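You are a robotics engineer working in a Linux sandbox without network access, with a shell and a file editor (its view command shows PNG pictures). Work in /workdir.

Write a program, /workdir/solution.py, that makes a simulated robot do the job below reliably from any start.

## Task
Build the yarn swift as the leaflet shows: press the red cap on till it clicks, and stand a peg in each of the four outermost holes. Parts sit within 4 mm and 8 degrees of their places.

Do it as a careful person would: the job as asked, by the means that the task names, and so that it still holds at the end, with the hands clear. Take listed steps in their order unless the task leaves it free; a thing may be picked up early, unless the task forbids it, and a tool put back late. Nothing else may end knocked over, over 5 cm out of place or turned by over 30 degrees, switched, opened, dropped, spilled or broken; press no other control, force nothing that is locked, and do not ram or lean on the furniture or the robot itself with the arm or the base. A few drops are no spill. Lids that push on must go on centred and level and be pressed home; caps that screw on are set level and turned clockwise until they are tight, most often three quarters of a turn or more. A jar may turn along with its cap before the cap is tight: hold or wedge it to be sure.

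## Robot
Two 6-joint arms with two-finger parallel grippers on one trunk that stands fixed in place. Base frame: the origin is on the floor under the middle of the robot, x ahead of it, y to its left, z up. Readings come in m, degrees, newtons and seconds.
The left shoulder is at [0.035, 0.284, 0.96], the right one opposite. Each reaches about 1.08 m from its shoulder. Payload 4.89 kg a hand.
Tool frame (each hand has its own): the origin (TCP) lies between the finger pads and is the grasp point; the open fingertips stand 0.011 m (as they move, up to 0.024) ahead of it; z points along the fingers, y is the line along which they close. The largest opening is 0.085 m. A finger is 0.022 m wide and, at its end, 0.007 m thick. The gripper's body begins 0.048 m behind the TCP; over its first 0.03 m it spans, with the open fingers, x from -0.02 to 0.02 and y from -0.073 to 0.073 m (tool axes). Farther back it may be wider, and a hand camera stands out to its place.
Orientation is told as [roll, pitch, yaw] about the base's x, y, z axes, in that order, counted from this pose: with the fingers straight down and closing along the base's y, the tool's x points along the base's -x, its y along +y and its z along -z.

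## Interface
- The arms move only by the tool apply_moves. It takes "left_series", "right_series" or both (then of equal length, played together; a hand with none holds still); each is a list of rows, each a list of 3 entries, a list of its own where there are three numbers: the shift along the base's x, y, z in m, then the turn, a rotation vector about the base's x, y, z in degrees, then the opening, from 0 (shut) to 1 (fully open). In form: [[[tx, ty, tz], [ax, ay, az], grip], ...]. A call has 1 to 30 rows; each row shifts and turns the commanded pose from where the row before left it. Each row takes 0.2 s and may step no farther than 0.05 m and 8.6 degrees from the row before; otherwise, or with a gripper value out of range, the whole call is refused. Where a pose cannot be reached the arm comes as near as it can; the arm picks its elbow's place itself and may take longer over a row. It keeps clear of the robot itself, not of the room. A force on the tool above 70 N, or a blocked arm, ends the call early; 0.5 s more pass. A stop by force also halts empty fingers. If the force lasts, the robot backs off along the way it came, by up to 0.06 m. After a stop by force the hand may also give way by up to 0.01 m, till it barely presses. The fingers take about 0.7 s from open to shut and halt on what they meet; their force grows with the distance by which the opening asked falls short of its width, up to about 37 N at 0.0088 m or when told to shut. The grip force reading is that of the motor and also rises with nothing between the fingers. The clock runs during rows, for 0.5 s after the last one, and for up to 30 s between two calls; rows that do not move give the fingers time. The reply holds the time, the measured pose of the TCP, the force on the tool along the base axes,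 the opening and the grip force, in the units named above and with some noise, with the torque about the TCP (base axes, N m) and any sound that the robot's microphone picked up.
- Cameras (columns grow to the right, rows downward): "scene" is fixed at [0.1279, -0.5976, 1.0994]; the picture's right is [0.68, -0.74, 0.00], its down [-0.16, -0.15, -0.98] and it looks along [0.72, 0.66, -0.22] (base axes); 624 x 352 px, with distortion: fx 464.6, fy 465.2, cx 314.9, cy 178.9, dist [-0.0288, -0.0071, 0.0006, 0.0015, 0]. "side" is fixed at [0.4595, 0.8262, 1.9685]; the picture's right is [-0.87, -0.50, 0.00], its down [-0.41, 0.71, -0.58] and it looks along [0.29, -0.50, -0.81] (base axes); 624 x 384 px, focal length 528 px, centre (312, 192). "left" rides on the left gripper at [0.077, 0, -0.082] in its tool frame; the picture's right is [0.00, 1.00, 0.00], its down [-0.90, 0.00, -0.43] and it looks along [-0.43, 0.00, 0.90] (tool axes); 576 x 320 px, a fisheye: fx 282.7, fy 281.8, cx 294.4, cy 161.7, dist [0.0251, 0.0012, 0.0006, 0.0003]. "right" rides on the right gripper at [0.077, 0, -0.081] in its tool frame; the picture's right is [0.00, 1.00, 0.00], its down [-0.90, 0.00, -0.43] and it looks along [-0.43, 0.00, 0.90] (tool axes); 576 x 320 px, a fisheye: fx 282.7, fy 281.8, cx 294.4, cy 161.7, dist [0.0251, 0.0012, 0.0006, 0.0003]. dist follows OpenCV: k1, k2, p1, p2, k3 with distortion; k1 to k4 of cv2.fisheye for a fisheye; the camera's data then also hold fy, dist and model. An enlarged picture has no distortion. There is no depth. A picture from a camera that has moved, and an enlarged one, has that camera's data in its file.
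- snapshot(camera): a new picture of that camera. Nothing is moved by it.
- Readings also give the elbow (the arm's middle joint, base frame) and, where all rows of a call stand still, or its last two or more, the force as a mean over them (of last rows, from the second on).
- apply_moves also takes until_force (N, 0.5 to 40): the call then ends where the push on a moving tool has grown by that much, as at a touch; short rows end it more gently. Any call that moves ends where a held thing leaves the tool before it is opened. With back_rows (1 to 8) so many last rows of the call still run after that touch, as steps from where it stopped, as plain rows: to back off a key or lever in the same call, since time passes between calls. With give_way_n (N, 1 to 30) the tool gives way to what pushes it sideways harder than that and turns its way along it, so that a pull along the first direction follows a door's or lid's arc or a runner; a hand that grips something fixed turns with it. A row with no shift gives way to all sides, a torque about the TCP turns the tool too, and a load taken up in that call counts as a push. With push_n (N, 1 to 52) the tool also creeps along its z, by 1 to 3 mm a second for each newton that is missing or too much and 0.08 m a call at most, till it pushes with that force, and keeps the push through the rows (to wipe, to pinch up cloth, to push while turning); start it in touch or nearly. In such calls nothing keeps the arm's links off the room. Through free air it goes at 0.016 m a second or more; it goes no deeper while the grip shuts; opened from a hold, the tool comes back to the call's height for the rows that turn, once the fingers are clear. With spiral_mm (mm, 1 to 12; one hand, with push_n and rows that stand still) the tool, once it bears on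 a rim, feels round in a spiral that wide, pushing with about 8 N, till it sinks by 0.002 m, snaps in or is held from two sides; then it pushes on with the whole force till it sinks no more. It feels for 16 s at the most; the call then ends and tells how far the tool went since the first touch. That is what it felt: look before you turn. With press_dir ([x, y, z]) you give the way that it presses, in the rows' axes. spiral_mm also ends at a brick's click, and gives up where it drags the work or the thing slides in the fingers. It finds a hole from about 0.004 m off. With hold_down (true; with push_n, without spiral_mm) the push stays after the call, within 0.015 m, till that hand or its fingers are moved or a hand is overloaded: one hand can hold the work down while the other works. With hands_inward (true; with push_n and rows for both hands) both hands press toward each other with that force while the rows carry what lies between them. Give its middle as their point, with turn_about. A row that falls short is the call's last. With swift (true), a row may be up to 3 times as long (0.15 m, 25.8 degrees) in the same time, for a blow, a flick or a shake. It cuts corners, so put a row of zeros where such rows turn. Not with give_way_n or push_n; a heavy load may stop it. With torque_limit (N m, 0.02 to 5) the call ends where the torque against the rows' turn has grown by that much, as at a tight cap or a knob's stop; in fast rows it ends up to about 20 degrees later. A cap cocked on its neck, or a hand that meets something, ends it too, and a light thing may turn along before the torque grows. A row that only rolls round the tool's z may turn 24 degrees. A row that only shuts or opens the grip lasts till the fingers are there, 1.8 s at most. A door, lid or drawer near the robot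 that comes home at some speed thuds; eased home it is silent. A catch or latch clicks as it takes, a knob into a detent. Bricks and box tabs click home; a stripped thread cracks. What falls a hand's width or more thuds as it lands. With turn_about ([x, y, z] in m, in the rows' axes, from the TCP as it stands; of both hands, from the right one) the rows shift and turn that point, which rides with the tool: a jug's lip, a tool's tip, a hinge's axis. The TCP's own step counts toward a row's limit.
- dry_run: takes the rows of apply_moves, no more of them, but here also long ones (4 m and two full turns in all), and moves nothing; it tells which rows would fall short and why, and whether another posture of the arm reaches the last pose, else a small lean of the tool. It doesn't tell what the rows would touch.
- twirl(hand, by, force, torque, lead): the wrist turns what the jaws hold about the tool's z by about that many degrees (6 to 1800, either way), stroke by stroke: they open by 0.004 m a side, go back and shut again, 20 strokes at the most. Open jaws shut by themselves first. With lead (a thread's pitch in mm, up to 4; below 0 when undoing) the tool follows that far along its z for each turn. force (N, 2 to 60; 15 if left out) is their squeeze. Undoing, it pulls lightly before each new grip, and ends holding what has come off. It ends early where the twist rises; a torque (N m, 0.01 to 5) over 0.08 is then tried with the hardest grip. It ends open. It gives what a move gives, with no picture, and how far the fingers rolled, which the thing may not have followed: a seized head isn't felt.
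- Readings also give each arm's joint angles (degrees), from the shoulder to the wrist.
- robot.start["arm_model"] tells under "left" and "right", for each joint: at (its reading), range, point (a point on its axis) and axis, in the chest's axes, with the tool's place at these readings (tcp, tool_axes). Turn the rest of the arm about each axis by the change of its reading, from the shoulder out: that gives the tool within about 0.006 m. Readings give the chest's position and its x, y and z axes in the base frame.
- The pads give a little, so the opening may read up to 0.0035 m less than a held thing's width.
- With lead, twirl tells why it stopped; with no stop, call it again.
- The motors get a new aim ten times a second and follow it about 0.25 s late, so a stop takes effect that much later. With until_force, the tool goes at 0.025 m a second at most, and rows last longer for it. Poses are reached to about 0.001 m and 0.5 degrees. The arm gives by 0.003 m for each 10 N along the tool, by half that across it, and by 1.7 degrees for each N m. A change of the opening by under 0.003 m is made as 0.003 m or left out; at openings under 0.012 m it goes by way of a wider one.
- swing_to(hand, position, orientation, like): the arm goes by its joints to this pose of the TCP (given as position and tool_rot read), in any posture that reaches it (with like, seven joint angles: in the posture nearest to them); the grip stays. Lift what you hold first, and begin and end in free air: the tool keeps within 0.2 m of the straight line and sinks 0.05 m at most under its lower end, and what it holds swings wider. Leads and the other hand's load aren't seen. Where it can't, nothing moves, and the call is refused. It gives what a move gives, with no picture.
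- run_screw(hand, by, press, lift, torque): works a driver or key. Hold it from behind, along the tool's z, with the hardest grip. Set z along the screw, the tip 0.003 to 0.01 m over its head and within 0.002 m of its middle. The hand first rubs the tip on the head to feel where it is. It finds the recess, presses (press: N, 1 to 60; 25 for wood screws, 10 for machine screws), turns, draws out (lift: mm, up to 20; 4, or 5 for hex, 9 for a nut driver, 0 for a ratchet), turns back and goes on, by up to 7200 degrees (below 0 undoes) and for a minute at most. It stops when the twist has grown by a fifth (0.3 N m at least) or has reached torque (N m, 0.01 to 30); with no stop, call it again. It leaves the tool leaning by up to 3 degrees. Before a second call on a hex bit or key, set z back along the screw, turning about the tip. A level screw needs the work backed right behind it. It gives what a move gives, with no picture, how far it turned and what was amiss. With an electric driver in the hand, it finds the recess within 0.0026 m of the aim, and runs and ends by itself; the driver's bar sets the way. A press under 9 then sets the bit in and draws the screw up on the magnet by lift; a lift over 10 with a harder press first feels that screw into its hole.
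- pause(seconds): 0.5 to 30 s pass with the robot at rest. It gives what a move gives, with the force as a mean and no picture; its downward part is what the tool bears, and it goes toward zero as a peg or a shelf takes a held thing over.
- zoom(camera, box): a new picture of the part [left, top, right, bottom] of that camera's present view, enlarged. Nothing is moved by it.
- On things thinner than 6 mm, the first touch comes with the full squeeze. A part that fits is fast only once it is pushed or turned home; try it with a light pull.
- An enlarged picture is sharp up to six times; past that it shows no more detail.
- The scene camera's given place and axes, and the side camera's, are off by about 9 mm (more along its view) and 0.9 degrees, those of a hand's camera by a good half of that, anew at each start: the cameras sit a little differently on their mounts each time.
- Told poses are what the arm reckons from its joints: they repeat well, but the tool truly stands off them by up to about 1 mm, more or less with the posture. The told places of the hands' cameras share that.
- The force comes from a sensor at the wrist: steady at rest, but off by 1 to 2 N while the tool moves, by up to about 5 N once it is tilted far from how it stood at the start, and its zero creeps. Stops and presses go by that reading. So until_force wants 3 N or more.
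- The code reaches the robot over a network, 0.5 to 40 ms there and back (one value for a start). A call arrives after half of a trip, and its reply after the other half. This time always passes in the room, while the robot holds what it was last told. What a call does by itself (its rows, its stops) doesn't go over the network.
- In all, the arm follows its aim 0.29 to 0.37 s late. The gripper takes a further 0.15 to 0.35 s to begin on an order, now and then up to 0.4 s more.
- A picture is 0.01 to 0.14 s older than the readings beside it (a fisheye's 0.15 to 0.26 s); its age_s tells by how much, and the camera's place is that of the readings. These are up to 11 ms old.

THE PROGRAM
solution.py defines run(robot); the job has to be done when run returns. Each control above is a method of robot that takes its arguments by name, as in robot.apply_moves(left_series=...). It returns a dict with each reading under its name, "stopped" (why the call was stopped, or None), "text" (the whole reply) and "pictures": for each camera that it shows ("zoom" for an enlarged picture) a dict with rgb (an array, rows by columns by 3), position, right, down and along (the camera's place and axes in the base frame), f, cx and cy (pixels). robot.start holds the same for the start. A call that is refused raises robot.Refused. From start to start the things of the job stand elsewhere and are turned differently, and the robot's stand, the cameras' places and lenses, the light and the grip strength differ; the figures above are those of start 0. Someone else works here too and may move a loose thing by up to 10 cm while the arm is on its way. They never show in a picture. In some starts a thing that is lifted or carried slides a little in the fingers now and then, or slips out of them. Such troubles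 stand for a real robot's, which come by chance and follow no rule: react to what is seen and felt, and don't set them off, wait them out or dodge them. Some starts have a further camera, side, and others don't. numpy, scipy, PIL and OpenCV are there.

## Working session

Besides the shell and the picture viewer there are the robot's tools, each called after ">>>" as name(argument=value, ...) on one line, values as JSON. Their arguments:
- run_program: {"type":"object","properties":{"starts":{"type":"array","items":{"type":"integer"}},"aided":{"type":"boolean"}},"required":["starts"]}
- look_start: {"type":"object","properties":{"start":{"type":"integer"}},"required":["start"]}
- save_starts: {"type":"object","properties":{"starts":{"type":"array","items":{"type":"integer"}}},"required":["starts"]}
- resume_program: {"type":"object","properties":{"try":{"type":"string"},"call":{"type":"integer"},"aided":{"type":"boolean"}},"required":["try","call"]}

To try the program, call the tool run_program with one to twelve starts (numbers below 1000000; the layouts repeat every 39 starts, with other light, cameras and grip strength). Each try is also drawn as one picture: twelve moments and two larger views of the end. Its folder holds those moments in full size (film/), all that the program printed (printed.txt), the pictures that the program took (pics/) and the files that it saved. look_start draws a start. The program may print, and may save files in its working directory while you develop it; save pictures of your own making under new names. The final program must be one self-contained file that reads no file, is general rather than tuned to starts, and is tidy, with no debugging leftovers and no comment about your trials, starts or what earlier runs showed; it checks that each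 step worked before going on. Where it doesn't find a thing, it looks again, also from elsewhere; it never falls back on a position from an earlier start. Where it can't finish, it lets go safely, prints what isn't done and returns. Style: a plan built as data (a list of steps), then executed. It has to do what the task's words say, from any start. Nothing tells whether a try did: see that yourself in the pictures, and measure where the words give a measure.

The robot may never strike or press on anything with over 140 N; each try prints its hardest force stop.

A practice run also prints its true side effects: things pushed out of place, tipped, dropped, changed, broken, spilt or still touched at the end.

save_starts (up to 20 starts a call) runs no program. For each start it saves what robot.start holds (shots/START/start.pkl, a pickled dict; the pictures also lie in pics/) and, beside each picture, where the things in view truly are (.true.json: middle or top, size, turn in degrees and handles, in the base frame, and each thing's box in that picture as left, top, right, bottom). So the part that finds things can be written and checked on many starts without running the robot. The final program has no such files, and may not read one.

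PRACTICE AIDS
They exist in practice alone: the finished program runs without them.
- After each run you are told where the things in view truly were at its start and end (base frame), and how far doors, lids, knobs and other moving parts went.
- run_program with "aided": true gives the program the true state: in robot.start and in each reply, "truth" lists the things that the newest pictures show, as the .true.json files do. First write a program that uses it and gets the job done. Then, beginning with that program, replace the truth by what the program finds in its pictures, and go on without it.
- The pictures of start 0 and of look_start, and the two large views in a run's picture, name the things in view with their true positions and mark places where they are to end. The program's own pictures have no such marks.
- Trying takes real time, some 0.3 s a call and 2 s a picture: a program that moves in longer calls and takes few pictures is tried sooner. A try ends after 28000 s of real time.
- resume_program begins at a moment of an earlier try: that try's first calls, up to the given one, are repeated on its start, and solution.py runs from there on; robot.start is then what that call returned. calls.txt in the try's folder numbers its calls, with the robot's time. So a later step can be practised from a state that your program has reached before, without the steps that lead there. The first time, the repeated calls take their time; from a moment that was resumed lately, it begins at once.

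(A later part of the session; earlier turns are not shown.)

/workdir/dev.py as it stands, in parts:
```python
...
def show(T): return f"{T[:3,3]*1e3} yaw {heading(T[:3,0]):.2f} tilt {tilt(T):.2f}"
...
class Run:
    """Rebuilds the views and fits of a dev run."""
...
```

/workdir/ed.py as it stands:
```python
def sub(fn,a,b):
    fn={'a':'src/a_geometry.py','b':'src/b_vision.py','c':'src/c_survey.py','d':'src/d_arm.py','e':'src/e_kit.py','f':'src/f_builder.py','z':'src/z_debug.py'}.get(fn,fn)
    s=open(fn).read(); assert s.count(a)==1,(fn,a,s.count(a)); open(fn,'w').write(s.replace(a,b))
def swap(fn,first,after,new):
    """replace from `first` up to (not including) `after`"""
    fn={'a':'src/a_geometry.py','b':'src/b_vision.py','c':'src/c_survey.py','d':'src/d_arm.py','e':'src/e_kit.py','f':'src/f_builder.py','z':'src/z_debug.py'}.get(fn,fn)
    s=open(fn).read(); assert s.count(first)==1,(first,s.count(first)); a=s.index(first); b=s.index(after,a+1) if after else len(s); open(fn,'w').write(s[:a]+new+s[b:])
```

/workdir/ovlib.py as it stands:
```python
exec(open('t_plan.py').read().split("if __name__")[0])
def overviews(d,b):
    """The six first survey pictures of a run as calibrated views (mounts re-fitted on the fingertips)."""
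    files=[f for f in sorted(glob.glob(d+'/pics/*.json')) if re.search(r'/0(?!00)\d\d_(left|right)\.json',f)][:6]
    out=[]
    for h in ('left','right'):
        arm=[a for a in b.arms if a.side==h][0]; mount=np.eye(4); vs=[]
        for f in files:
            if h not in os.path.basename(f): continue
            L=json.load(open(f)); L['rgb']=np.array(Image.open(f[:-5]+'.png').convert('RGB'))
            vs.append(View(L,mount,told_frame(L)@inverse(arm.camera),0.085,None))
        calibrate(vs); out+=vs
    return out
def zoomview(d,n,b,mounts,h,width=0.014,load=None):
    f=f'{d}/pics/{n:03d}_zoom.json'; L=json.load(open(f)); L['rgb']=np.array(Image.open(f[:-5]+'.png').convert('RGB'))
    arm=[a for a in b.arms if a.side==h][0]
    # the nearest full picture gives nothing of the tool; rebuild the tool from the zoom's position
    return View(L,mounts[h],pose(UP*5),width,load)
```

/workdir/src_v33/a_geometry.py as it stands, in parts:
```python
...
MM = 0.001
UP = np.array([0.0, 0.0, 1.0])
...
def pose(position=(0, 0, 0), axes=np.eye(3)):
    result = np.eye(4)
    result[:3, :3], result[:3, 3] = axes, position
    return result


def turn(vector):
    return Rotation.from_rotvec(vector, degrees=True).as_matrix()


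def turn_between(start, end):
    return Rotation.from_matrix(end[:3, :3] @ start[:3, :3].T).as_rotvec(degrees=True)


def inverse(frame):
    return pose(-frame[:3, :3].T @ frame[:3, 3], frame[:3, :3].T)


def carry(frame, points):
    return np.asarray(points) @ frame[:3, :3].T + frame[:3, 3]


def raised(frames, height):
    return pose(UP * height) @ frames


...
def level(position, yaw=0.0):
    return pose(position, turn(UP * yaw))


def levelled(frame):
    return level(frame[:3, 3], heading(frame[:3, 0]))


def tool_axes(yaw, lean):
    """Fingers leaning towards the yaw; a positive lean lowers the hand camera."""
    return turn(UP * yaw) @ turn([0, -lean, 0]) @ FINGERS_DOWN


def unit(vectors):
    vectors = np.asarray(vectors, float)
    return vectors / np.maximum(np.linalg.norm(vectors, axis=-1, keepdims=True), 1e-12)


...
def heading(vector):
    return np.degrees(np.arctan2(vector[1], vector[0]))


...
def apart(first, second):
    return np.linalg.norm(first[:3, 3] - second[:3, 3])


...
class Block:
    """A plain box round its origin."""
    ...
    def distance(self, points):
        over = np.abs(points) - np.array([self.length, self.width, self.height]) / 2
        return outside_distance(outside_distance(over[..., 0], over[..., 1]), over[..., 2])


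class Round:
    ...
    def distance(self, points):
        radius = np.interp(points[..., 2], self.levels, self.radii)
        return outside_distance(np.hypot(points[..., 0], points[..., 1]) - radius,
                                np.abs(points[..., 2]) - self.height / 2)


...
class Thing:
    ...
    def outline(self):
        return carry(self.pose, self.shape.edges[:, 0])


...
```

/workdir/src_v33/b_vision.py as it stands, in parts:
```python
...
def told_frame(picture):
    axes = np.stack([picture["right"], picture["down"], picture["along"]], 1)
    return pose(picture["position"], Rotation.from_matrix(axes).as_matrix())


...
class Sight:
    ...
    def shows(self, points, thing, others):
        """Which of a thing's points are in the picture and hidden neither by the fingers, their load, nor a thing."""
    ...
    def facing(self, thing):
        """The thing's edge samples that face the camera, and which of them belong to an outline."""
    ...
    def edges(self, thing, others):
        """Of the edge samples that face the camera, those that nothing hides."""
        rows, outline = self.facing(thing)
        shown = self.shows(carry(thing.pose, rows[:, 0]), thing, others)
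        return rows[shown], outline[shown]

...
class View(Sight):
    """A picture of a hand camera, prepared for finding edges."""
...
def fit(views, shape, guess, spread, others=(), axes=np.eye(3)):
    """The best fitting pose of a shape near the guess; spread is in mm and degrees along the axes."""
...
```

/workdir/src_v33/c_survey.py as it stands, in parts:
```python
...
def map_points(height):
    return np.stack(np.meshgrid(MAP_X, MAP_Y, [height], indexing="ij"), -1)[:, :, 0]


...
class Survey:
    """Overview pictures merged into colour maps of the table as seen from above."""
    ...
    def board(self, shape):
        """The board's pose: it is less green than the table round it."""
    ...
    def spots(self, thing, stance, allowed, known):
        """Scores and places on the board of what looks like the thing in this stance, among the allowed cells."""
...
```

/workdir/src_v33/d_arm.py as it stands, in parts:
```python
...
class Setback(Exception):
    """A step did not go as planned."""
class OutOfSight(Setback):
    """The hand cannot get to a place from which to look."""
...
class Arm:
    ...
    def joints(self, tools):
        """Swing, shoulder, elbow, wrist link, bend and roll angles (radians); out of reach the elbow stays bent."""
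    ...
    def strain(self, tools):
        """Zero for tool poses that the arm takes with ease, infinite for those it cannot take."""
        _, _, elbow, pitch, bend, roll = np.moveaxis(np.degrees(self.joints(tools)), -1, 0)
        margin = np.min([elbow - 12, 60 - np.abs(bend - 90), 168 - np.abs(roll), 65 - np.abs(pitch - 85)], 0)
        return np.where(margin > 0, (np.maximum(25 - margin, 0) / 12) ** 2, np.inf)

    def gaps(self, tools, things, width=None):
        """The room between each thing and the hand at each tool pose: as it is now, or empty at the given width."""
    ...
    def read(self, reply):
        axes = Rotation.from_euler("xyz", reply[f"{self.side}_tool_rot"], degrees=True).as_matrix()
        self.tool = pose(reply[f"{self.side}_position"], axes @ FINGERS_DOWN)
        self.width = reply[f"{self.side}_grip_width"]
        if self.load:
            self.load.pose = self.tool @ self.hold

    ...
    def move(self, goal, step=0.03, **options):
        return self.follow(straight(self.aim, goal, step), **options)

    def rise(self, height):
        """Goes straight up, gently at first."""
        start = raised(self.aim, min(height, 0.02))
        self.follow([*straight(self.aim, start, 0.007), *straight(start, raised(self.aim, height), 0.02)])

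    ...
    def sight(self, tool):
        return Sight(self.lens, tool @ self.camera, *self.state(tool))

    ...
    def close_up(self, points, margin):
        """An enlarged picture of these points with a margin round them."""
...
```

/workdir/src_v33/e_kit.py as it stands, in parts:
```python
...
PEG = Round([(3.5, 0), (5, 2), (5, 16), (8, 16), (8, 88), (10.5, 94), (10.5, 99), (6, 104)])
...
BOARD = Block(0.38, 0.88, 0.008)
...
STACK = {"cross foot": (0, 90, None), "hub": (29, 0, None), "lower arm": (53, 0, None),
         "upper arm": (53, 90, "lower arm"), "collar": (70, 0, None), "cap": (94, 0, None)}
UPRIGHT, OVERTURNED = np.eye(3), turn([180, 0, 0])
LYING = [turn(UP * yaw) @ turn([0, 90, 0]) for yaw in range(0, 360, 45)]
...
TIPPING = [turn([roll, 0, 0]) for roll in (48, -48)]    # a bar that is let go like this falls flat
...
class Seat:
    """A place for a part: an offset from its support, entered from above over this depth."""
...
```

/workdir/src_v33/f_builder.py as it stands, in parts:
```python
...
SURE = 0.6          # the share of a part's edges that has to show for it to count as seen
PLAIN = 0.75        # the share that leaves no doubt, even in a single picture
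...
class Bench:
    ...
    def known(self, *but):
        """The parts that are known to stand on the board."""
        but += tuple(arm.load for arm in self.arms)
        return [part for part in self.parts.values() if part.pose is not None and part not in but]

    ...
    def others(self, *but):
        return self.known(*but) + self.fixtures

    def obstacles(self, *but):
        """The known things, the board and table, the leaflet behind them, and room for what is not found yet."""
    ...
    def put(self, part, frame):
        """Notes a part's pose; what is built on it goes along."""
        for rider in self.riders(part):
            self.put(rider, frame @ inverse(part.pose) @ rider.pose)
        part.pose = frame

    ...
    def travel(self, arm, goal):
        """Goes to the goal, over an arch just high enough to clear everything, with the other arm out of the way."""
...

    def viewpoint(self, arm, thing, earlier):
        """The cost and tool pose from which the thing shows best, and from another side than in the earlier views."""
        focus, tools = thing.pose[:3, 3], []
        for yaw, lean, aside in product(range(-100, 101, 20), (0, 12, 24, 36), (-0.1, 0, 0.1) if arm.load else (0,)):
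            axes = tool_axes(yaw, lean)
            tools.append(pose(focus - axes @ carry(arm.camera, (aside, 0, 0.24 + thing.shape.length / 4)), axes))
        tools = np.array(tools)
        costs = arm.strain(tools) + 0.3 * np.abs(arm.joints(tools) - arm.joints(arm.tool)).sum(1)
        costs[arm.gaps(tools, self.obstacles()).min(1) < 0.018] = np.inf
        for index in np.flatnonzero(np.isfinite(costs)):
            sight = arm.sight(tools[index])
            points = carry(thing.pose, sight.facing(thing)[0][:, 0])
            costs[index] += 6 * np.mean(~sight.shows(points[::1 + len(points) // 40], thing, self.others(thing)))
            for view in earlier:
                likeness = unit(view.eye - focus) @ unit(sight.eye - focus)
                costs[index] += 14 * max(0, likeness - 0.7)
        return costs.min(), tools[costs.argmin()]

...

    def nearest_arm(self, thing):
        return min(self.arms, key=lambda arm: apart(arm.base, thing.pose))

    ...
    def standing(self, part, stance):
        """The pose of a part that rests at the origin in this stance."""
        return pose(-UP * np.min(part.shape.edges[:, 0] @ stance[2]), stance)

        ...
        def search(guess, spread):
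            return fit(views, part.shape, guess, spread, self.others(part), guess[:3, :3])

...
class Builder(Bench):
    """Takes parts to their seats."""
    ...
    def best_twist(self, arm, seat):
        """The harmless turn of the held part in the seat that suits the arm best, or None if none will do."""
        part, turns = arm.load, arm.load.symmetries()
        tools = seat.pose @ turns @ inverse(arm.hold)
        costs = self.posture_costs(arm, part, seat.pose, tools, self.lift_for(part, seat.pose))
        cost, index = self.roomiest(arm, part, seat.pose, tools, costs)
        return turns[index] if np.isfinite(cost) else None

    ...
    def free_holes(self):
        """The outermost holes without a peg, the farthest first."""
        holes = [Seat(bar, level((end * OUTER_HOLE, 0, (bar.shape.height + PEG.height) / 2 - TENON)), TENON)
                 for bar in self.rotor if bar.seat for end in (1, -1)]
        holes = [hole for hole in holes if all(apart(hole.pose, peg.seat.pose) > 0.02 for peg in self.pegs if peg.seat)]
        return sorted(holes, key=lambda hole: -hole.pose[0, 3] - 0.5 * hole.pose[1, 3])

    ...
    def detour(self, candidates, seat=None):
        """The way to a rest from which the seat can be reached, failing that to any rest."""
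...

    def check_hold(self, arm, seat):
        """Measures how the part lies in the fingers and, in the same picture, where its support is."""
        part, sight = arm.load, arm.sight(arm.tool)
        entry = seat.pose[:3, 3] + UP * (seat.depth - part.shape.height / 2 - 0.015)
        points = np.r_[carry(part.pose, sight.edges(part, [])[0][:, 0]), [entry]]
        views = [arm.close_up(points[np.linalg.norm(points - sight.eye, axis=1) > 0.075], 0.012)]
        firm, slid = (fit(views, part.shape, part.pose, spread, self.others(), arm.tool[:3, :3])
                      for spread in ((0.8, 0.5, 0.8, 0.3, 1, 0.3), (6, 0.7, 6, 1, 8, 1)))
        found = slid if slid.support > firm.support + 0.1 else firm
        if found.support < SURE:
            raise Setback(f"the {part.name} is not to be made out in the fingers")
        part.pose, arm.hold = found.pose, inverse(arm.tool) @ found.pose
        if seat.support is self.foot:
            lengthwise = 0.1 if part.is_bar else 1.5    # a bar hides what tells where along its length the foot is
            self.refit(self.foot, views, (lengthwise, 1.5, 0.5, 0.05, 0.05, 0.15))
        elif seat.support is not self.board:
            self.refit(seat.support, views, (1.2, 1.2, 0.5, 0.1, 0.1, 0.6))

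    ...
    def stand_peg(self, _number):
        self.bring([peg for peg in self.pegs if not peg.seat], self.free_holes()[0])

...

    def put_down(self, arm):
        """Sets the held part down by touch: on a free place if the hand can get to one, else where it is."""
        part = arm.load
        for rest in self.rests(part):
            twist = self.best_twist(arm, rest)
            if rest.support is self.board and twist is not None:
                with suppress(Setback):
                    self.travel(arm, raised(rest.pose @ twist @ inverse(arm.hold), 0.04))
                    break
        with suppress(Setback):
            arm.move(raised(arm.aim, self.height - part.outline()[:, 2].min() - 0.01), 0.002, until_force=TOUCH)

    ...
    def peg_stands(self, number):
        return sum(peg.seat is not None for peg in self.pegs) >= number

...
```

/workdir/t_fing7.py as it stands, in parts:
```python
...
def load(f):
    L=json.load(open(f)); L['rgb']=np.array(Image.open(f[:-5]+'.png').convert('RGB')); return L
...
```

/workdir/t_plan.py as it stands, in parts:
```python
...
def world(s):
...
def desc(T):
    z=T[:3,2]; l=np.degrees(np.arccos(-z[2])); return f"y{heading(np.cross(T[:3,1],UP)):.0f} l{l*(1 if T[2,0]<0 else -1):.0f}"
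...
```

```bash
cd /workdir && cat > t_slides.py <<'EOF'
import glob,pickle,numpy as np
exec(open('dev.py').read())
rows=[]
for f in sorted(glob.glob('runs/*/fits.pkl')):
    try: F=pickle.load(open(f,'rb'))
    except Exception: continue
    for i,x in enumerate(F):
        if isinstance(x,dict) and tuple(np.round(x['spread'],2))==(6,.7,6,1,8,1):
            d=(x['pose']-x['guess'])[:3,3]*1e3; t=turn_between(x['guess'],x['pose'])
            s=x.get('support',-1)
            if np.linalg.norm(d)>4 or np.linalg.norm(t)>4 or 0<s<.6: rows.append((f.split('/')[1],i,x['shape'],d,np.linalg.norm(t),s))
for r in rows: print(r[0],r[1],r[2],r[3],round(r[4],1),round(r[5],2))
EOF
python3 t_slides.py | tail -70
cat > t_l237.py <<'EOF'
exec(open('ovlib.py').read())
d='runs/042_start237'; b=world(237%39)
V0=overviews(d,b); mounts={'left':V0[0].mount,'right':V0[3].mount}
def ov(f):
    h='left' if 'left' in f else 'right'; L=json.load(open(f)); L['rgb']=np.array(Image.open(f[:-5]+'.png').convert('RGB'))
    arm=[a for a in b.arms if a.side==h][0]; return View(L,mounts[h],told_frame(L)@inverse(arm.camera),.085,None)
files=[f for f in sorted(glob.glob(d+'/pics/*.json')) if re.search(r'/\d\d\d_(left|right)\.json',f)][8:]
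b.foot.pose=level((.8855,.0455,.763),-45)
for name in STACK:
    part,(h,yaw,mate)=b.parts[name],STACK[name]
    part.seat=Seat(b.foot,level(UP*h*MM,yaw),0,b.parts.get(mate)); part.pose=part.seat.pose
pegs=sorted(b.pegs,key=lambda p:-p.pose[1,3]); s=b.free_holes()[0]; pegs[0].pose,pegs[0].seat=s.pose,s; miss=pegs[3]; miss.pose=None
if __name__=='__main__':
  for k in range(0,48,6):
    b.maps=Survey([ov(f) for f in files[k:k+6]],.749); print([os.path.basename(f)[:5] for f in files[k:k+6]])
    beyond = b.board.distance(map_points(b.height + 0.015)); weights = np.select([beyond < 0.03, beyond < 0.07], [1, 0.5], 0)
    for g in miss.stances:
        print('   ',[(round(float(sc),2),(sp[:2,3]*1e3).round().tolist(),round(heading(sp[:3,0]))) for sc,sp in sorted(b.maps.spots(miss,g[0],weights,b.known()),key=lambda x:-x[0])[:5]])
EOF
python3 t_l237.py
```

```text
008_start1 42 CROSS_FOOT [-0.37 -0.67 -0.72] 0.4 0.4
012_start10 58 LOWER_ARM [ 0.11 -0.66 -4.11] 2.5 0.93
012_start12 57 CROSS_FOOT [ -0.22  -0.48 -21.7 ] 1.3 0.93
012_start12 72 LOWER_ARM [ 0.01 -0.71 -4.47] 3.2 0.89
012_start16 57 HUB [-1.01  0.44 -8.36] 0.7 0.97
012_start16 73 UPPER_ARM [ 0.08  0.3  -6.01] 4.2 0.94
016_start42 32 CROSS_FOOT [ 0.22  0.5  -4.59] 4.0 0.97
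016_start43 73 CAP [-3.86 -0.8   2.44] 3.1 0.81
016_start46 32 CROSS_FOOT [-0.12 -0.93 -6.46] 4.5 0.82
017_start52 88 PEG [ 5.4  -1.24 -4.87] 1.7 0.81
018_start84 38 HUB [ -0.27  -0.25 -10.13] 0.9 0.97
018_start85 44 LOWER_ARM [ 0.17  0.57 -8.74] 6.1 0.93
019_start86 133 PEG [ 0.87 -3.14  0.95] 4.3 0.93
019_start94 49 CROSS_FOOT [-0.08  0.39  0.34] 0.6 0.53
019_start97 32 CROSS_FOOT [ 1.35  1.12 -5.82] 4.6 0.82
020_start164 68 UPPER_ARM [ 0.35 -0.08 -4.81] 3.8 0.99
022_start121 72 LOWER_ARM [ 0.61 -3.82 -4.29] 3.2 0.93
022_start130 90 UPPER_ARM [-0.26  0.31 -4.13] 2.8 0.94
022_start131 33 CROSS_FOOT [ 1.01 -0.29 -5.4 ] 5.2 0.83
022_start131 42 HUB [ -1.36  -0.46 -19.29] 0.8 0.9
022_start136 33 CROSS_FOOT [-0.23 -0.79 -3.92] 2.6 0.86
024_start44 48 CROSS_FOOT [ -0.44  -0.74 -16.65] 0.5 0.96
026_start78 291 CROSS_FOOT [  5.42 -10.01  -5.56] 0.4 0.87
026_start78 373 CROSS_FOOT [ 4.32 -9.89 -4.51] 0.3 0.76
026_start78 433 CROSS_FOOT [ 4.18 -6.27 -4.88] 0.4 0.79
027_start78 101 CROSS_FOOT [ 2.95  1.93 12.61] 6.6 0.23
028_start168 55 HUB [ -0.12   0.57 -10.95] 0.5 0.97
041_start230 42 PEG [-0.01  1.46 -4.51] 0.5 0.86
['264_r', '266_r', '269_r', '273_l', '275_l', '277_l']
    [(0.17, [1104.0, 89.0], 0), (0.12, [1143.0, -115.0], 0)]
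    [(0.31, [1023.0, -28.0], 30), (0.25, [1146.0, 74.0], 58)]
['279_l', '281_l', '283_l', '287_r', '289_r', '291_r']
    [(0.17, [1104.0, 98.0], 0)]
    [(0.26, [1146.0, 77.0], 62), (0.13, [1026.0, -31.0], 30)]
['305_r', '307_r', '309_r', '312_l', '314_l', '317_l']
    [(0.22, [1104.0, 92.0], 0), (0.15, [1104.0, -124.0], 0)]
    [(0.26, [1146.0, 74.0], 58), (0.14, [1026.0, -25.0], 30)]
['319_l', '321_l', '323_l', '326_r', '328_r', '330_r']
    [(0.16, [1104.0, 89.0], 0)]
    [(0.39, [1020.0, -31.0], 30), (0.28, [1146.0, 77.0], 58), (0.12, [1104.0, -118.0], 2), (0.12, [1104.0, -115.0], -2)]
['339_r', '341_r', '343_r', '346_l', '348_l', '350_l']
    [(0.21, [1089.0, 92.0], 0), (0.14, [1104.0, -121.0], 0), (0.12, [1143.0, -115.0], 0)]
    [(0.26, [1146.0, 74.0], 62)]
['362_r', '364_r', '366_r', '369_l', '371_l', '373_l']
    [(0.19, [1089.0, 92.0], 0), (0.12, [1104.0, -124.0], 0), (0.12, [1143.0, -115.0], 0)]
    [(0.27, [1146.0, 77.0], 58), (0.25, [1026.0, -25.0], 30), (0.12, [1104.0, -121.0], 2), (0.12, [1104.0, -118.0], -2)]
['386_r', '388_r', '390_r', '393_l', '395_l', '397_l']
    [(0.18, [1104.0, 89.0], 0)]
    [(0.32, [1026.0, -25.0], 30), (0.24, [1146.0, 74.0], 58), (0.12, [1104.0, -118.0], 2), (0.12, [1104.0, -115.0], -2)]
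['399_l', '401_l', '404_l', '407_r', '409_r', '411_r']
    [(0.17, [1104.0, 98.0], 0)]
    [(0.26, [1146.0, 77.0], 62), (0.14, [1026.0, -28.0], 30)]
```

```bash
cd /workdir && cat > t_l237b.py <<'EOF'
exec(open('t_l237.py').read().split("if __name__")[0])
print(show(b.board.pose))
th=Thing(PEG,level((1.023,-.028,.749),30)@b.standing(miss,LYING[0]))
for arm in b.arms:
    c,t=b.viewpoint(arm,th,[]); print(arm.side,c,show(t),desc(t))
print(b.nearest_arm(th).side)
for f in sorted(glob.glob(d+'/pics/*zoom.json')):
    n=int(os.path.basename(f)[:3])
    if 290<n<420:
        L=json.load(open(f)); W,H=Image.open(f[:-5]+'.png').size
        ray=np.array(L['along'])+np.array(L['right'])*(W/2-L['cx'])/L['f']+np.array(L['down'])*(H/2-L['cy'])/L['f']
        p=np.array(L['position']); print(n,p,p+ray*(.76-p[2])/ray[2])
EOF
python3 t_l237b.py
```

```text
[890.   45.  744.5] yaw 0.00 tilt 0.00
left inf [1028.45    0.31  898.64] yaw 80.00 tilt 180.00 y-100 l-0
right inf [1027.67   -0.25  899.43] yaw 80.00 tilt 180.00 y-100 l-0
right
294 [0.89 0.01 0.92] [1.17 0.12 0.76]
296 [0.91 0.15 0.96] [1.14 0.07 0.76]
301 [ 0.83 -0.2   0.98] [1.14 0.05 0.76]
303 [0.79 0.01 0.98] [ 1.16 -0.13  0.76]
331 [ 0.6  -0.38  1.1 ] [ 0.93 -0.26  0.76]
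332 [ 0.6  -0.38  1.1 ] [ 0.93 -0.19  0.76]
334 [ 0.79 -0.13  0.98] [ 1.17 -0.01  0.76]
336 [0.79 0.01 0.98] [ 1.17 -0.13  0.76]
352 [0.89 0.02 0.92] [1.17 0.12 0.76]
354 [0.92 0.16 0.96] [1.15 0.08 0.76]
358 [ 0.9  -0.19  0.92] [ 1.18 -0.1   0.76]
360 [ 0.89 -0.12  0.92] [ 1.18 -0.13  0.76]
375 [0.89 0.02 0.92] [1.17 0.12 0.76]
377 [0.91 0.16 0.96] [1.14 0.08 0.76]
382 [ 0.83 -0.2   0.98] [1.14 0.05 0.76]
384 [0.79 0.01 0.98] [ 1.16 -0.13  0.76]
414 [0.9  0.17 0.92] [1.18 0.07 0.76]
416 [0.9  0.17 0.92] [1.18 0.07 0.76]
```

```bash
cd /workdir && cat ed.py && cat > tmp/e1.py <<'EOF'
from ed import *
F='src/f_builder.py'
sub(F,'''    def viewpoint(self, arm, thing, earlier):
        """The cost and tool pose from which the thing shows best, and from another side than in the earlier views."""
        focus, tools = thing.pose[:3, 3], []
        for yaw, lean, aside in product(range(-100, 101, 20), (0, 12, 24, 36), (-0.1, 0, 0.1) if arm.load else (0,)):
            axes = tool_axes(yaw, lean)
            tools.append(pose(focus - axes @ carry(arm.camera, (aside, 0, 0.24 + thing.shape.length / 4)), axes))
''','''    def viewpoint(self, arm, thing, earlier, distance):
        """The cost and tool pose from which the thing shows best, and from another side than in the earlier views."""
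        focus, tools = thing.pose[:3, 3], []
        for yaw, lean, aside in product(range(-100, 101, 20), (0, 12, 24, 36), (-0.1, 0, 0.1) if arm.load else (0,)):
            axes = tool_axes(yaw, lean)
            tools.append(pose(focus - axes @ carry(arm.camera, (aside, 0, distance + thing.shape.length / 4)), axes))
''')
EOF
PYTHONPATH=. python3 tmp/e1.py; cat > t_l237c.py <<'EOF'
exec(open('t_l237.py').read().split("if __name__")[0])
th=Thing(PEG,level((1.023,-.028,.749),30)@b.standing(miss,LYING[0]))
for dist in (.24,.28,.32,.36,.42):
  for arm in b.arms:
    c,t=b.viewpoint(arm,th,[],dist); s=arm.sight(t); pts=carry(th.pose,s.facing(th)[0][:,0])
    print(dist,arm.side,round(c,2),show(t),desc(t),'shown',s.shows(pts,th,b.others(th)).mean().round(2),'eye',s.eye)
miss.pose=level((1.027,-.034,.749),26)@b.standing(miss,LYING[0])
import io,contextlib
Builder.transfer=fake; Builder.lose=lambda s,p:None; b.t=time.time()
def swing(self,angle): print('swing',angle); self.put(self.rotor[0],self.rotor[0].pose@level(0,angle))
Builder.swing_rotor=swing
def drag(self,way,shift): print('drag',shift,desc(way.grasp)); self.put(way.part,pose(shift)@way.part.pose)
Builder.drag=drag
for k in range(8):
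    if b.peg_stands(4): break
    b.stand_peg(4)
EOF
python3 t_l237c.py
```

```text
def sub(fn,a,b):
    fn={'a':'src/a_geometry.py','b':'src/b_vision.py','c':'src/c_survey.py','d':'src/d_arm.py','e':'src/e_kit.py','f':'src/f_builder.py','z':'src/z_debug.py'}.get(fn,fn)
    s=open(fn).read(); assert s.count(a)==1,(fn,a,s.count(a)); open(fn,'w').write(s.replace(a,b))
def swap(fn,first,after,new):
    """replace from `first` up to (not including) `after`"""
    fn={'a':'src/a_geometry.py','b':'src/b_vision.py','c':'src/c_survey.py','d':'src/d_arm.py','e':'src/e_kit.py','f':'src/f_builder.py','z':'src/z_debug.py'}.get(fn,fn)
    s=open(fn).read(); assert s.count(first)==1,(first,s.count(first)); a=s.index(first); b=s.index(after,a+1) if after else len(s); open(fn,'w').write(s[:a]+new+s[b:])
0.24 left inf [1028.45    0.31  898.64] yaw 80.00 tilt 180.00 y-100 l-0 shown 0.96 eye [1.04 0.08 0.98]
0.24 right inf [1027.67   -0.25  899.43] yaw 80.00 tilt 180.00 y-100 l-0 shown 0.96 eye [1.04 0.08 0.98]
0.28 left 3.31 [936.46  45.2  900.85] yaw 140.00 tilt 156.00 y-40 l24 shown 0.58 eye [0.86 0.11 0.94]
0.28 right 2.56 [ 966.7  -126.    901.88] yaw -120.00 tilt 156.00 y60 l24 shown 0.77 eye [ 0.91 -0.22  0.94]
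0.32 left 3.34 [888.91  85.1  893.28] yaw 140.00 tilt 144.00 y-40 l36 shown 0.56 eye [0.8  0.16 0.91]
0.32 right 1.34 [ 935.58 -179.94  894.38] yaw -120.00 tilt 144.00 y60 l36 shown 0.93 eye [ 0.88 -0.28  0.91]
0.36 left 2.48 [936.29 123.08 952.8 ] yaw 120.00 tilt 156.00 y-60 l24 shown 0.73 eye [0.88 0.21 1.  ]
0.36 right 1.31 [ 918.02 -210.38  913.49] yaw -120.00 tilt 144.00 y60 l36 shown 0.94 eye [ 0.86 -0.31  0.93]
0.42 left 2.41 [913.47 162.6  991.76] yaw 120.00 tilt 156.00 y-60 l24 shown 0.73 eye [0.86 0.25 1.04]
0.42 right 1.28 [ 891.69 -256.04  942.15] yaw -120.00 tilt 144.00 y60 l36 shown 0.94 eye [ 0.84 -0.35  0.96]
   peg 3      r cost 2.3 pick y15 l35 place y15 l35 at [ 0.99 -0.06] tcp [-5.   -1.34  7.39]  2.9s
   peg 2      r cost 1.9 pick y0 l30 place y30 l30 at [0.78 0.15] tcp [-4.51  0.    7.81]  0.6sTraceback (most recent call last):
  File "/workdir/t_l237c.py", line 16, in <module>
    b.stand_peg(4)
    ~~~~~~~~~~~^^^
  File "/workdir/src/f_builder.py", line 700, in stand_peg
    self.bring([peg for peg in self.pegs if not peg.seat], self.free_holes()[0])
    ~~~~~~~~~~^^^^^^^^^^^^^^^^^^^^^^^^^^^^^^^^^^^^^^^^^^^^^^^^^^^^^^^^^^^^^^^^^^
  File "/workdir/src/f_builder.py", line 691, in bring
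    raise Setback(f"there is no way to grip the {candidates[0].name}")
Setback: there is no way to grip the peg 4
```

```bash
cd /workdir && cat > tmp/e2.py <<'EOF'
from ed import *
swap('f','    def viewpoint(self, arm, thing, earlier, distance):','    def nearest_arm','''    def viewpoint(self, arm, thing, earlier):
        """The tool pose from which the thing shows best, and from another side than in the earlier views."""
        focus, asides = thing.pose[:3, 3], (-0.1, 0, 0.1) if arm.load else (0,)
        turns = [tool_axes(yaw, lean) for yaw in range(-100, 101, 20) for lean in (0, 12, 24, 36)]
        for distance in np.array([0.24, 0.32]) + thing.shape.length / 4:
            tools = np.array([pose(focus - axes @ carry(arm.camera, (aside, 0, distance)), axes)
                              for axes in turns for aside in asides])
            costs = arm.strain(tools) + 0.3 * np.abs(arm.joints(tools) - arm.joints(arm.tool)).sum(1)
            costs[arm.gaps(tools, self.obstacles()).min(1) < 0.018] = np.inf
            if np.isfinite(costs).any():
                break
        else:
            raise OutOfSight("there is no place from which to look")
        for index in np.flatnonzero(np.isfinite(costs)):
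            sight = arm.sight(tools[index])
            points = carry(thing.pose, sight.facing(thing)[0][:, 0])
            costs[index] += 6 * np.mean(~sight.shows(points[::1 + len(points) // 40], thing, self.others(thing)))
            for view in earlier:
                likeness = unit(view.eye - focus) @ unit(sight.eye - focus)
                costs[index] += 14 * max(0, likeness - 0.7)
        return tools[costs.argmin()]

    def look(self, arm, thing, count):
        """Close-ups of the thing from different sides."""
        views = []
        for _ in range(count):
            self.travel(arm, self.viewpoint(arm, thing, views))
            views.append(arm.close_up(thing.outline(), 0.018))
        return views

''')
swap('f','    def check_hold(self, arm, seat):','        part.pose, arm.hold = found.pose','''    def see_load(self, arm, seat):
        """A close-up of the held part and its seat, and the part's best fit: as it was gripped, or slid down."""
        part, sight, axes = arm.load, arm.sight(arm.tool), arm.tool[:3, :3]
        entry = seat.pose[:3, 3] + UP * (seat.depth - part.shape.height / 2 - 0.015)
        points = np.r_[carry(part.pose, sight.edges(part, [])[0][:, 0]), [entry]]
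        views = [arm.close_up(points[np.linalg.norm(points - sight.eye, axis=1) > 0.075], 0.012)]
        found = fit(views, part.shape, part.pose, (0.8, 0.5, 0.8, 0.3, 1, 0.3), self.others(), axes)
        down_the_pads = axes[2, 1] * axes[:, 1] - UP
        for slide in (0, 0.01, 0.02, 0.03):
            guess = pose(slide * down_the_pads) @ part.pose
            slid = fit(views, part.shape, guess, (6, 0.7, 6, 1, 8, 1), self.others(), axes)
            found = slid if slid.support > found.support + 0.1 else found
            if found.support > PLAIN:
                break
        return views, found

    def check_hold(self, arm, seat):
        """Measures how the part lies in the fingers and, in the same picture, where its support is."""
        part, (views, found) = arm.load, self.see_load(arm, seat)
        if found.support < SURE:
            arm.rise(0.03)
            views, found = self.see_load(arm, seat)
        if found.support < SURE:
            raise Setback(f"the {part.name} is not to be made out in the fingers")
''')
swap('f','    def put_down(self, arm):','        with suppress(Setback):\n            arm.move(raised(arm.aim, self.height','''    def places_for_load(self, arm):
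        """Tool poses that set the held part on a free place: in one of its stances, failing that as it is held."""
        part, rests = arm.load, [rest for rest in self.rests(arm.load) if rest.support is self.board]
        for rest in rests:
            if (twist := self.best_twist(arm, rest)) is not None:
                yield rest.pose @ twist @ inverse(arm.hold)
        for rest in rests:
            frame = level((*rest.pose[:2, 3], self.height)) @ self.standing(part, part.pose[:3, :3])
            if (twist := self.best_twist(arm, Seat(Thing(part.shape, frame), levelled(frame)))) is not None:
                yield frame @ twist @ inverse(arm.hold)

    def put_down(self, arm):
        """Sets the held part down by touch: on a free place if the hand can get to one, else where it is."""
        part = arm.load
        for tool in self.places_for_load(arm):
            with suppress(Setback):
                self.travel(arm, raised(tool, 0.04))
                break
''')
EOF
grep -n "self.look(" src/*.py; sed -n 1,75p src/a_geometry.py; sed -n 75,106p src/d_arm.py
```

```text
src/f_builder.py:217:            views = self.look(self.nearest_arm(thing), thing, 2)
src/f_builder.py:270:        frame = self.locate(part, [part.pose, *guesses], self.look(arm, part, 2))
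src/f_builder.py:278:        views = self.look(arm, self.foot, 2)
"""Builds the yarn swift: stacks the parts on the spindle, clicks the cap on, stands the pegs.

Every part is found by its colour, measured by fitting its edges in enlarged hand-camera
pictures, measured again in the fingers, and checked once it is in its place.
Lengths are in metres, angles in degrees, poses are 4 x 4 matrices in the base frame.
"""
import re
from collections import Counter
from contextlib import contextmanager, suppress
from copy import copy
from dataclasses import dataclass, field
from functools import lru_cache
from itertools import cycle, product
from typing import Callable

import cv2
import numpy as np
from scipy import ndimage
from scipy.spatial.transform import Rotation

MM = 0.001
UP = np.array([0.0, 0.0, 1.0])
FINGERS_DOWN = np.diag([-1.0, 1.0, -1.0])


# ---------------------------------------------------------------- poses

def pose(position=(0, 0, 0), axes=np.eye(3)):
    result = np.eye(4)
    result[:3, :3], result[:3, 3] = axes, position
    return result


def turn(vector):
    return Rotation.from_rotvec(vector, degrees=True).as_matrix()


def turn_between(start, end):
    return Rotation.from_matrix(end[:3, :3] @ start[:3, :3].T).as_rotvec(degrees=True)


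def inverse(frame):
    return pose(-frame[:3, :3].T @ frame[:3, 3], frame[:3, :3].T)


def carry(frame, points):
    return np.asarray(points) @ frame[:3, :3].T + frame[:3, 3]


def raised(frames, height):
    return pose(UP * height) @ frames


def nudged(frame, change, axes=np.eye(3)):
    """The frame shifted (mm) and turned about its origin (degrees) along the given axes."""
    return pose(frame[:3, 3] + axes @ change[:3] * MM, turn(axes @ change[3:]) @ frame[:3, :3])


def change_between(start, end, axes):
    return np.r_[(end - start)[:3, 3] @ axes / MM, turn_between(start, end) @ axes]


def between(start, end, share):
    return pose(start[:3, 3] + share * (end - start)[:3, 3], turn(share * turn_between(start, end)) @ start[:3, :3])


def level(position, yaw=0.0):
    return pose(position, turn(UP * yaw))


def levelled(frame):
    return level(frame[:3, 3], heading(frame[:3, 0]))


def tool_axes(yaw, lean):
        tools[..., :3, :] = np.stack([thumb, np.cross(along, thumb), along, points[3]], -1)
        wrist = carry(self.base @ self.mirror, np.moveaxis(points[:3], 0, -2))
        return self.base @ self.mirror @ tools @ self.mirror, wrist

    def strain(self, tools):
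        """Zero for tool poses that the arm takes with ease, infinite for those it cannot take."""
        _, _, elbow, pitch, bend, roll = np.moveaxis(np.degrees(self.joints(tools)), -1, 0)
        margin = np.min([elbow - 12, 60 - np.abs(bend - 90), 168 - np.abs(roll), 65 - np.abs(pitch - 85)], 0)
        return np.where(margin > 0, (np.maximum(25 - margin, 0) / 12) ** 2, np.inf)

    def gaps(self, tools, things, width=None):
        """The room between each thing and the hand at each tool pose: as it is now, or empty at the given width."""
        balls = gripper_balls(round(width or self.width, 3))
        if self.load and not width:
            points = carry(self.hold, self.load.shape.edges[::5, 0])
            balls = np.r_[balls, np.c_[points, np.zeros(len(points))]]
        centres = balls[:, :3] @ tools[:, :3, :3].transpose(0, 2, 1) + tools[:, None, :3, 3]
        centres = np.concatenate([centres, self.chain(self.joints(tools))[1]], 1)
        radii = np.r_[balls[:, 3], [0.06] * 3]
        return np.stack([(thing.distance(centres) - radii).min(1) for thing in things], 1)

    def route(self, goal, height, direct):
        """Tool poses up to the height, across and down to the goal, by the joints or with the TCP going straight."""
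        corners = np.array([self.aim, *(raised(end, max(0, height - end[2, 3])) for end in (self.aim, goal)), goal])
        legs = []
        for ends in zip(corners, corners[1:]):
            start, end = self.joints(np.array(ends))
            legs.append(self.chain(np.linspace(start, end, 2 + int(np.abs(end - start).sum() / 0.03)))[0])
            if direct:
                legs[-1][:, :3, 3] = np.linspace(ends[0][:3, 3], ends[1][:3, 3], len(legs[-1]))
        return np.concatenate(legs)
```

```bash
cd /workdir && python3 - <<'EOF'
s=open('tmp/e2.py').read()
s=s[:s.index("swap('f','    def put_down")]
s+='''
swap('f','    def rests(self, part):','    def detour(',\'\'\'    def free_places(self, part, stances):
        """For each of the stances, a roomy place for the part on the board."""
        seats, others = [], self.others(part)
        if self.foot.pose is not None:
            others += [Thing(Block(0.34, 0.05, 0.3), self.foot.pose @ level(0, yaw)) for yaw in (0, 90)]
        places = [(x, y, BOARD.height / 2) for x in np.arange(-0.15, 0.1, 0.025) for y in np.arange(-0.4, 0.41, 0.025)]
        for stance in stances:
            frames = np.array([level(place) @ self.standing(part, stance) for place in places])
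            points = np.array([carry(frame, part.shape.edges[::20, 0]) for frame in frames])
            on_board = np.all(np.abs(points[..., :2]) < np.array([BOARD.length, BOARD.width]) / 2, (1, 2))
            room = np.min([thing.distance(carry(self.board.pose, points)).min(1) for thing in others], 0)
            merit = np.where(on_board & (room > 0.012), np.minimum(room, 0.08), -np.inf)
            merit -= 0.1 * np.linalg.norm(frames[:, :2, 3] - (-0.1, 0), axis=1)
            if np.isfinite(merit.max()):
                seats.append(Seat(self.board, frames[merit.argmax()]))
        return seats

    def rests(self, part):
        """Seats where a part can be put down to be gripped anew: places on the board, for a peg also free holes."""
        if part.is_bar:
            sides = TIPPING if part.is_on_edge else [UPRIGHT]
            return self.free_places(part, [turn(UP * yaw) @ side for yaw in (0, 90) for side in sides])
        if part.shape is PEG:
            holes = [hole for hole in self.free_holes()
                     if all(apart(hole.pose, other.pose) > 0.02 for other in self.others(part))]
            return holes + self.free_places(part, LYING[::2])
        return self.free_places(part, [UPRIGHT, *LYING[::2]])

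\'\'\')
sub('f',"""        part = arm.load
        for rest in self.rests(part):
            twist = self.best_twist(arm, rest)
""","""        part, as_held = arm.load, (inverse(self.board.pose) @ arm.load.pose)[:3, :3]
        for rest in self.rests(part) + self.free_places(part, [as_held]):
            twist = self.best_twist(arm, rest)
""")
'''
open('tmp/e2.py','w').write(s)
EOF
PYTHONPATH=. python3 tmp/e2.py && awk 'length>120' src/[a-f]*.py; diff src_v33/f_builder.py src/f_builder.py | wc -l; grep -n "check_hold\|viewpoint\|look\b" src/z_debug.py
cat > t_slide2.py <<'EOF'
exec(open('t_l237.py').read().split("if __name__")[0])
def zv(n,h,w):
    f=f'{d}/pics/{n:03d}_zoom.json'; L=json.load(open(f)); L['rgb']=np.array(Image.open(f[:-5]+'.png').convert('RGB'))
    arm=[a for a in b.arms if a.side==h][0]
    return View(L,mounts[h],told_frame(L)@inverse(arm.camera),w,None)
arm=b.arms[1]; v=zv(254,'right',.0145); arm.tool=arm.aim=v.tool; arm.width=.0145; arm.lens=V0[3].lens; arm.mount=mounts['right']
seat=b.free_holes()[0]; miss.pose=level((.989,-.0617,.892)); arm.load=miss; arm.hold=inverse(arm.tool)@miss.pose
arm.close_up=lambda *a:v
t=time.time(); views,found=b.see_load(arm,seat); print(found.support,show(found.pose),time.time()-t)
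as_held = (inverse(b.board.pose) @ arm.load.pose)[:3, :3]
for rest in b.rests(miss)+b.free_places(miss,[as_held]):
    tw=b.best_twist(arm,rest); print(show(rest.pose),rest.support is b.board,tw is not None and desc(rest.pose@tw@inverse(arm.hold)))
arm.load=None; miss.pose=None
th=Thing(PEG,level((1.023,-.028,.749),30)@b.standing(miss,LYING[0])); print(show(b.viewpoint(arm,th,[])))
EOF
python3 t_slide2.py; python3 t_plan.py 0 3 29 35 2>&1 | grep -v "align\|press" | cut -c1-110
```

```text
102
0.929718875502008 [994.65 -59.8  871.61] yaw 0.10 tilt 4.67 0.6493926048278809
[991.57 -60.57 861.  ] yaw -45.00 tilt 0.00 False y15 l35
[779.43 151.57 861.  ] yaw -45.00 tilt 0.00 False y30 l35
[779.43 -60.57 861.  ] yaw 45.00 tilt 0.00 False y15 l35
[890. 245. 759.] yaw 0.00 tilt 90.00 True False
[ 765. -230.  759.] yaw 90.00 tilt 90.00 True False
[890. 245. 759.] yaw 180.00 tilt 90.00 True False
[ 765. -230.  759.] yaw -90.00 tilt 90.00 True False
[740.   45.  800.5] yaw 0.00 tilt 0.00 True y30 l35
[ 951.51 -152.33  927.88] yaw -120.00 tilt 156.00
0 [0.89 0.1 ]
   cross foot l cost 4.9 pick y0 l-0 place y45 l-0 at [0.89 0.1 ] tcp [-45.     0.    20.48]  0.4s
   hub        r cost 5.3 pick y90 l25 place y30 l25 at [0.89 0.1 ] tcp [ -0.   -10.06  21.58]  1.5s
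   lower arm  l cost 4.6 pick y0 l-0 place y-45 l-0 at [0.89 0.1 ] tcp [-45.    0.   18.2]  0.3s
   upper arm  l cost 4.9 pick y0 l-0 place y45 l-0 at [0.89 0.1 ] tcp [-45.    0.   18.2]  0.3s
   collar     l cost 4.4 pick y-30 l10 place y-45 l10 at [0.89 0.1 ] tcp [-2.74  1.58 20.92]  0.2s
   cap        r cost 5.0 pick y45 l20 place y30 l20 at [0.89 0.1 ] tcp [-5.45 -5.45 19.16]  0.5s
Traceback (most recent call last):
  File "/workdir/t_plan.py", line 33, in <module>
    for an in ((-45,-30,30,45) if st.details[0]>10 else (-10,10)):
                                  ~~~~~~~~~~^^^
IndexError: tuple index out of range
```

```bash
cd /workdir && sed -i 's/if st.details\[0\]>10/if st.is_done is Builder.rotor_is_ready/' t_plan.py && cat > t_reg.py <<'EOF'
exec(open('dev.py').read())
n=0; wins=0; t0=time.time(); low=0; marg=[]
for f in sorted(glob.glob('runs/*/fits.pkl'))[::-1]:
    try: F=pickle.load(open(f,'rb'))
    except Exception: continue
    R=None
    for i,x in enumerate(F):
        if isinstance(x,dict) and tuple(np.round(x['spread'],2))==(6,.7,6,1,8,1):
            n+=1
            best=max(x['support'],F[i-1]['support'])
            if best<=.8 and time.time()-t0<480:
                try:
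                    R=R or Run(os.path.dirname(f)); a=R.fit(i); ax=a['axes']
                    firm=fit(a['views'],a['shape'],a['guess'],(0.8, 0.5, 0.8, 0.3, 1, 0.3),a['others'],ax)
                    sl=[fit(a['views'],a['shape'],pose(s*(ax[2,1]*ax[:,1]-UP))@a['guess'],(6,.7,6,1,8,1),a['others'],ax) for s in (0,.01,.02,.03)]
                except Exception as e: print('skip',f,i,repr(e)[:60]); continue
                low+=1; found=sl[0] if sl[0].support>firm.support+.1 else firm
                alt=[s.support for s in sl[1:] if apart(s.pose,found.pose)>.003]
                marg.append(max(alt,default=0)-found.support)
                if marg[-1]>-.05: print(f.split('/')[1],i,x['shape'],round(firm.support,2),[(round(s.support,2),round((s.pose-a['guess'])[2,3]*1e3)) for s in sl])
print(n,low,np.sort(marg)[::-1][:20])
EOF
python3 t_reg.py; python3 t_plan.py 0 29 2>&1 | grep -v "align\|press" | cut -c1-100
```

```text
028_start173 76 PEG 0.67 [(np.float64(0.69), -1), (np.float64(0.71), -1), (np.float64(0.72), -1), (np.float64(0.7), -3)]
020_start156 102 PEG 0.79 [(np.float64(0.79), -1), (np.float64(0.77), -2), (np.float64(0.77), -2), (np.float64(0.35), -31)]
016_start56 76 PEG 0.78 [(np.float64(0.78), 0), (np.float64(0.81), 0), (np.float64(0.81), 0), (np.float64(0.76), -2)]
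012_start16 101 PEG 0.63 [(np.float64(0.7), -2), (np.float64(0.68), -2), (np.float64(0.66), -2), (np.float64(0.28), -31)]
012_start13 92 CAP 0.87 [(np.float64(0.9), 0), (np.float64(0.9), 0), (np.float64(0.9), 0), (np.float64(0.88), -30)]
988 60 [ 0.03  0.03  0.   -0.03 -0.03 -0.06 -0.07 -0.07 -0.08 -0.09 -0.1  -0.11 -0.11 -0.11 -0.12 -0.14 -0.15 -0.15 -0.16 -0.16]
0 [0.89 0.1 ]
   cross foot l cost 4.9 pick y0 l-0 place y45 l-0 at [0.89 0.1 ] tcp [-45.     0.    20.48]  0.3s
   hub        r cost 5.3 pick y90 l25 place y30 l25 at [0.89 0.1 ] tcp [ -0.   -10.06  21.58]  1.6s
   lower arm  l cost 4.6 pick y0 l-0 place y-45 l-0 at [0.89 0.1 ] tcp [-45.    0.   18.2]  0.4s
   upper arm  l cost 4.9 pick y0 l-0 place y45 l-0 at [0.89 0.1 ] tcp [-45.    0.   18.2]  0.4s
   collar     l cost 4.4 pick y-30 l10 place y-45 l10 at [0.89 0.1 ] tcp [-2.74  1.58 20.92]  0.2s
   cap        r cost 5.0 pick y45 l20 place y30 l20 at [0.89 0.1 ] tcp [-5.45 -5.45 19.16]  0.5s
   peg 1      l cost 1.9 pick y-30 l30 place y-0 l30 at [0.99 0.2 ] tcp [-3.9   2.25  7.81]  9.8s
   peg 4      r cost 2.8 pick y15 l40 place y30 l40 at [ 0.99 -0.01] tcp [-5.6  -1.5   6.91]  4.5s
   peg 3      r cost 1.9 pick y15 l30 place y30 l30 at [0.78 0.2 ] tcp [-4.35 -1.17  7.81]  1.6s
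   peg 2      l cost 2.3 pick y-30 l35 place y-15 l35 at [ 0.78 -0.01] tcp [-4.48  2.59  7.39]  0.6s
29 [0.83 0.04]
   cross foot l cost 4.9 pick y0 l-0 place y45 l-0 at [0.83 0.04] tcp [-45.     0.    20.48]  0.3s
   hub        l cost 2.5 pick y-45 l10 place y-15 l10 at [0.83 0.04] tcp [-1.7  1.7 13.6]  0.2s
   lower arm  l cost 4.6 pick y0 l-0 place y-45 l-0 at [0.83 0.04] tcp [-45.    0.   18.2]  0.2s
   upper arm  l cost 4.9 pick y0 l-0 place y45 l-0 at [0.83 0.04] tcp [-45.    0.   18.2]  0.3s
   collar     r cost 4.4 pick y-15 l10 place y45 l10 at [0.83 0.04] tcp [-3.05  0.82 20.92]  0.1s
   cap        r cost 3.3 pick y30 l10 place y15 l10 at [0.83 0.04] tcp [-3.09 -1.78 18.21]  0.2s
   peg 1      l cost 1.9 pick y-30 l30 place y-15 l30 at [0.94 0.15] tcp [-3.9   2.25  7.81]  12.3s
   peg 4      r cost 1.9 pick y15 l30 place y15 l30 at [ 0.94 -0.06] tcp [-4.35 -1.17  7.81]  5.3s
   peg 3      r cost 1.9 pick y15 l30 place y30 l30 at [0.73 0.15] tcp [-4.35 -1.17  7.81]  1.9s
   peg 2      l cost 2.1 pick y-45 l30 place y-30 l30 at [ 0.73 -0.06] tcp [-3.19  3.19  7.81]  0.4s
```

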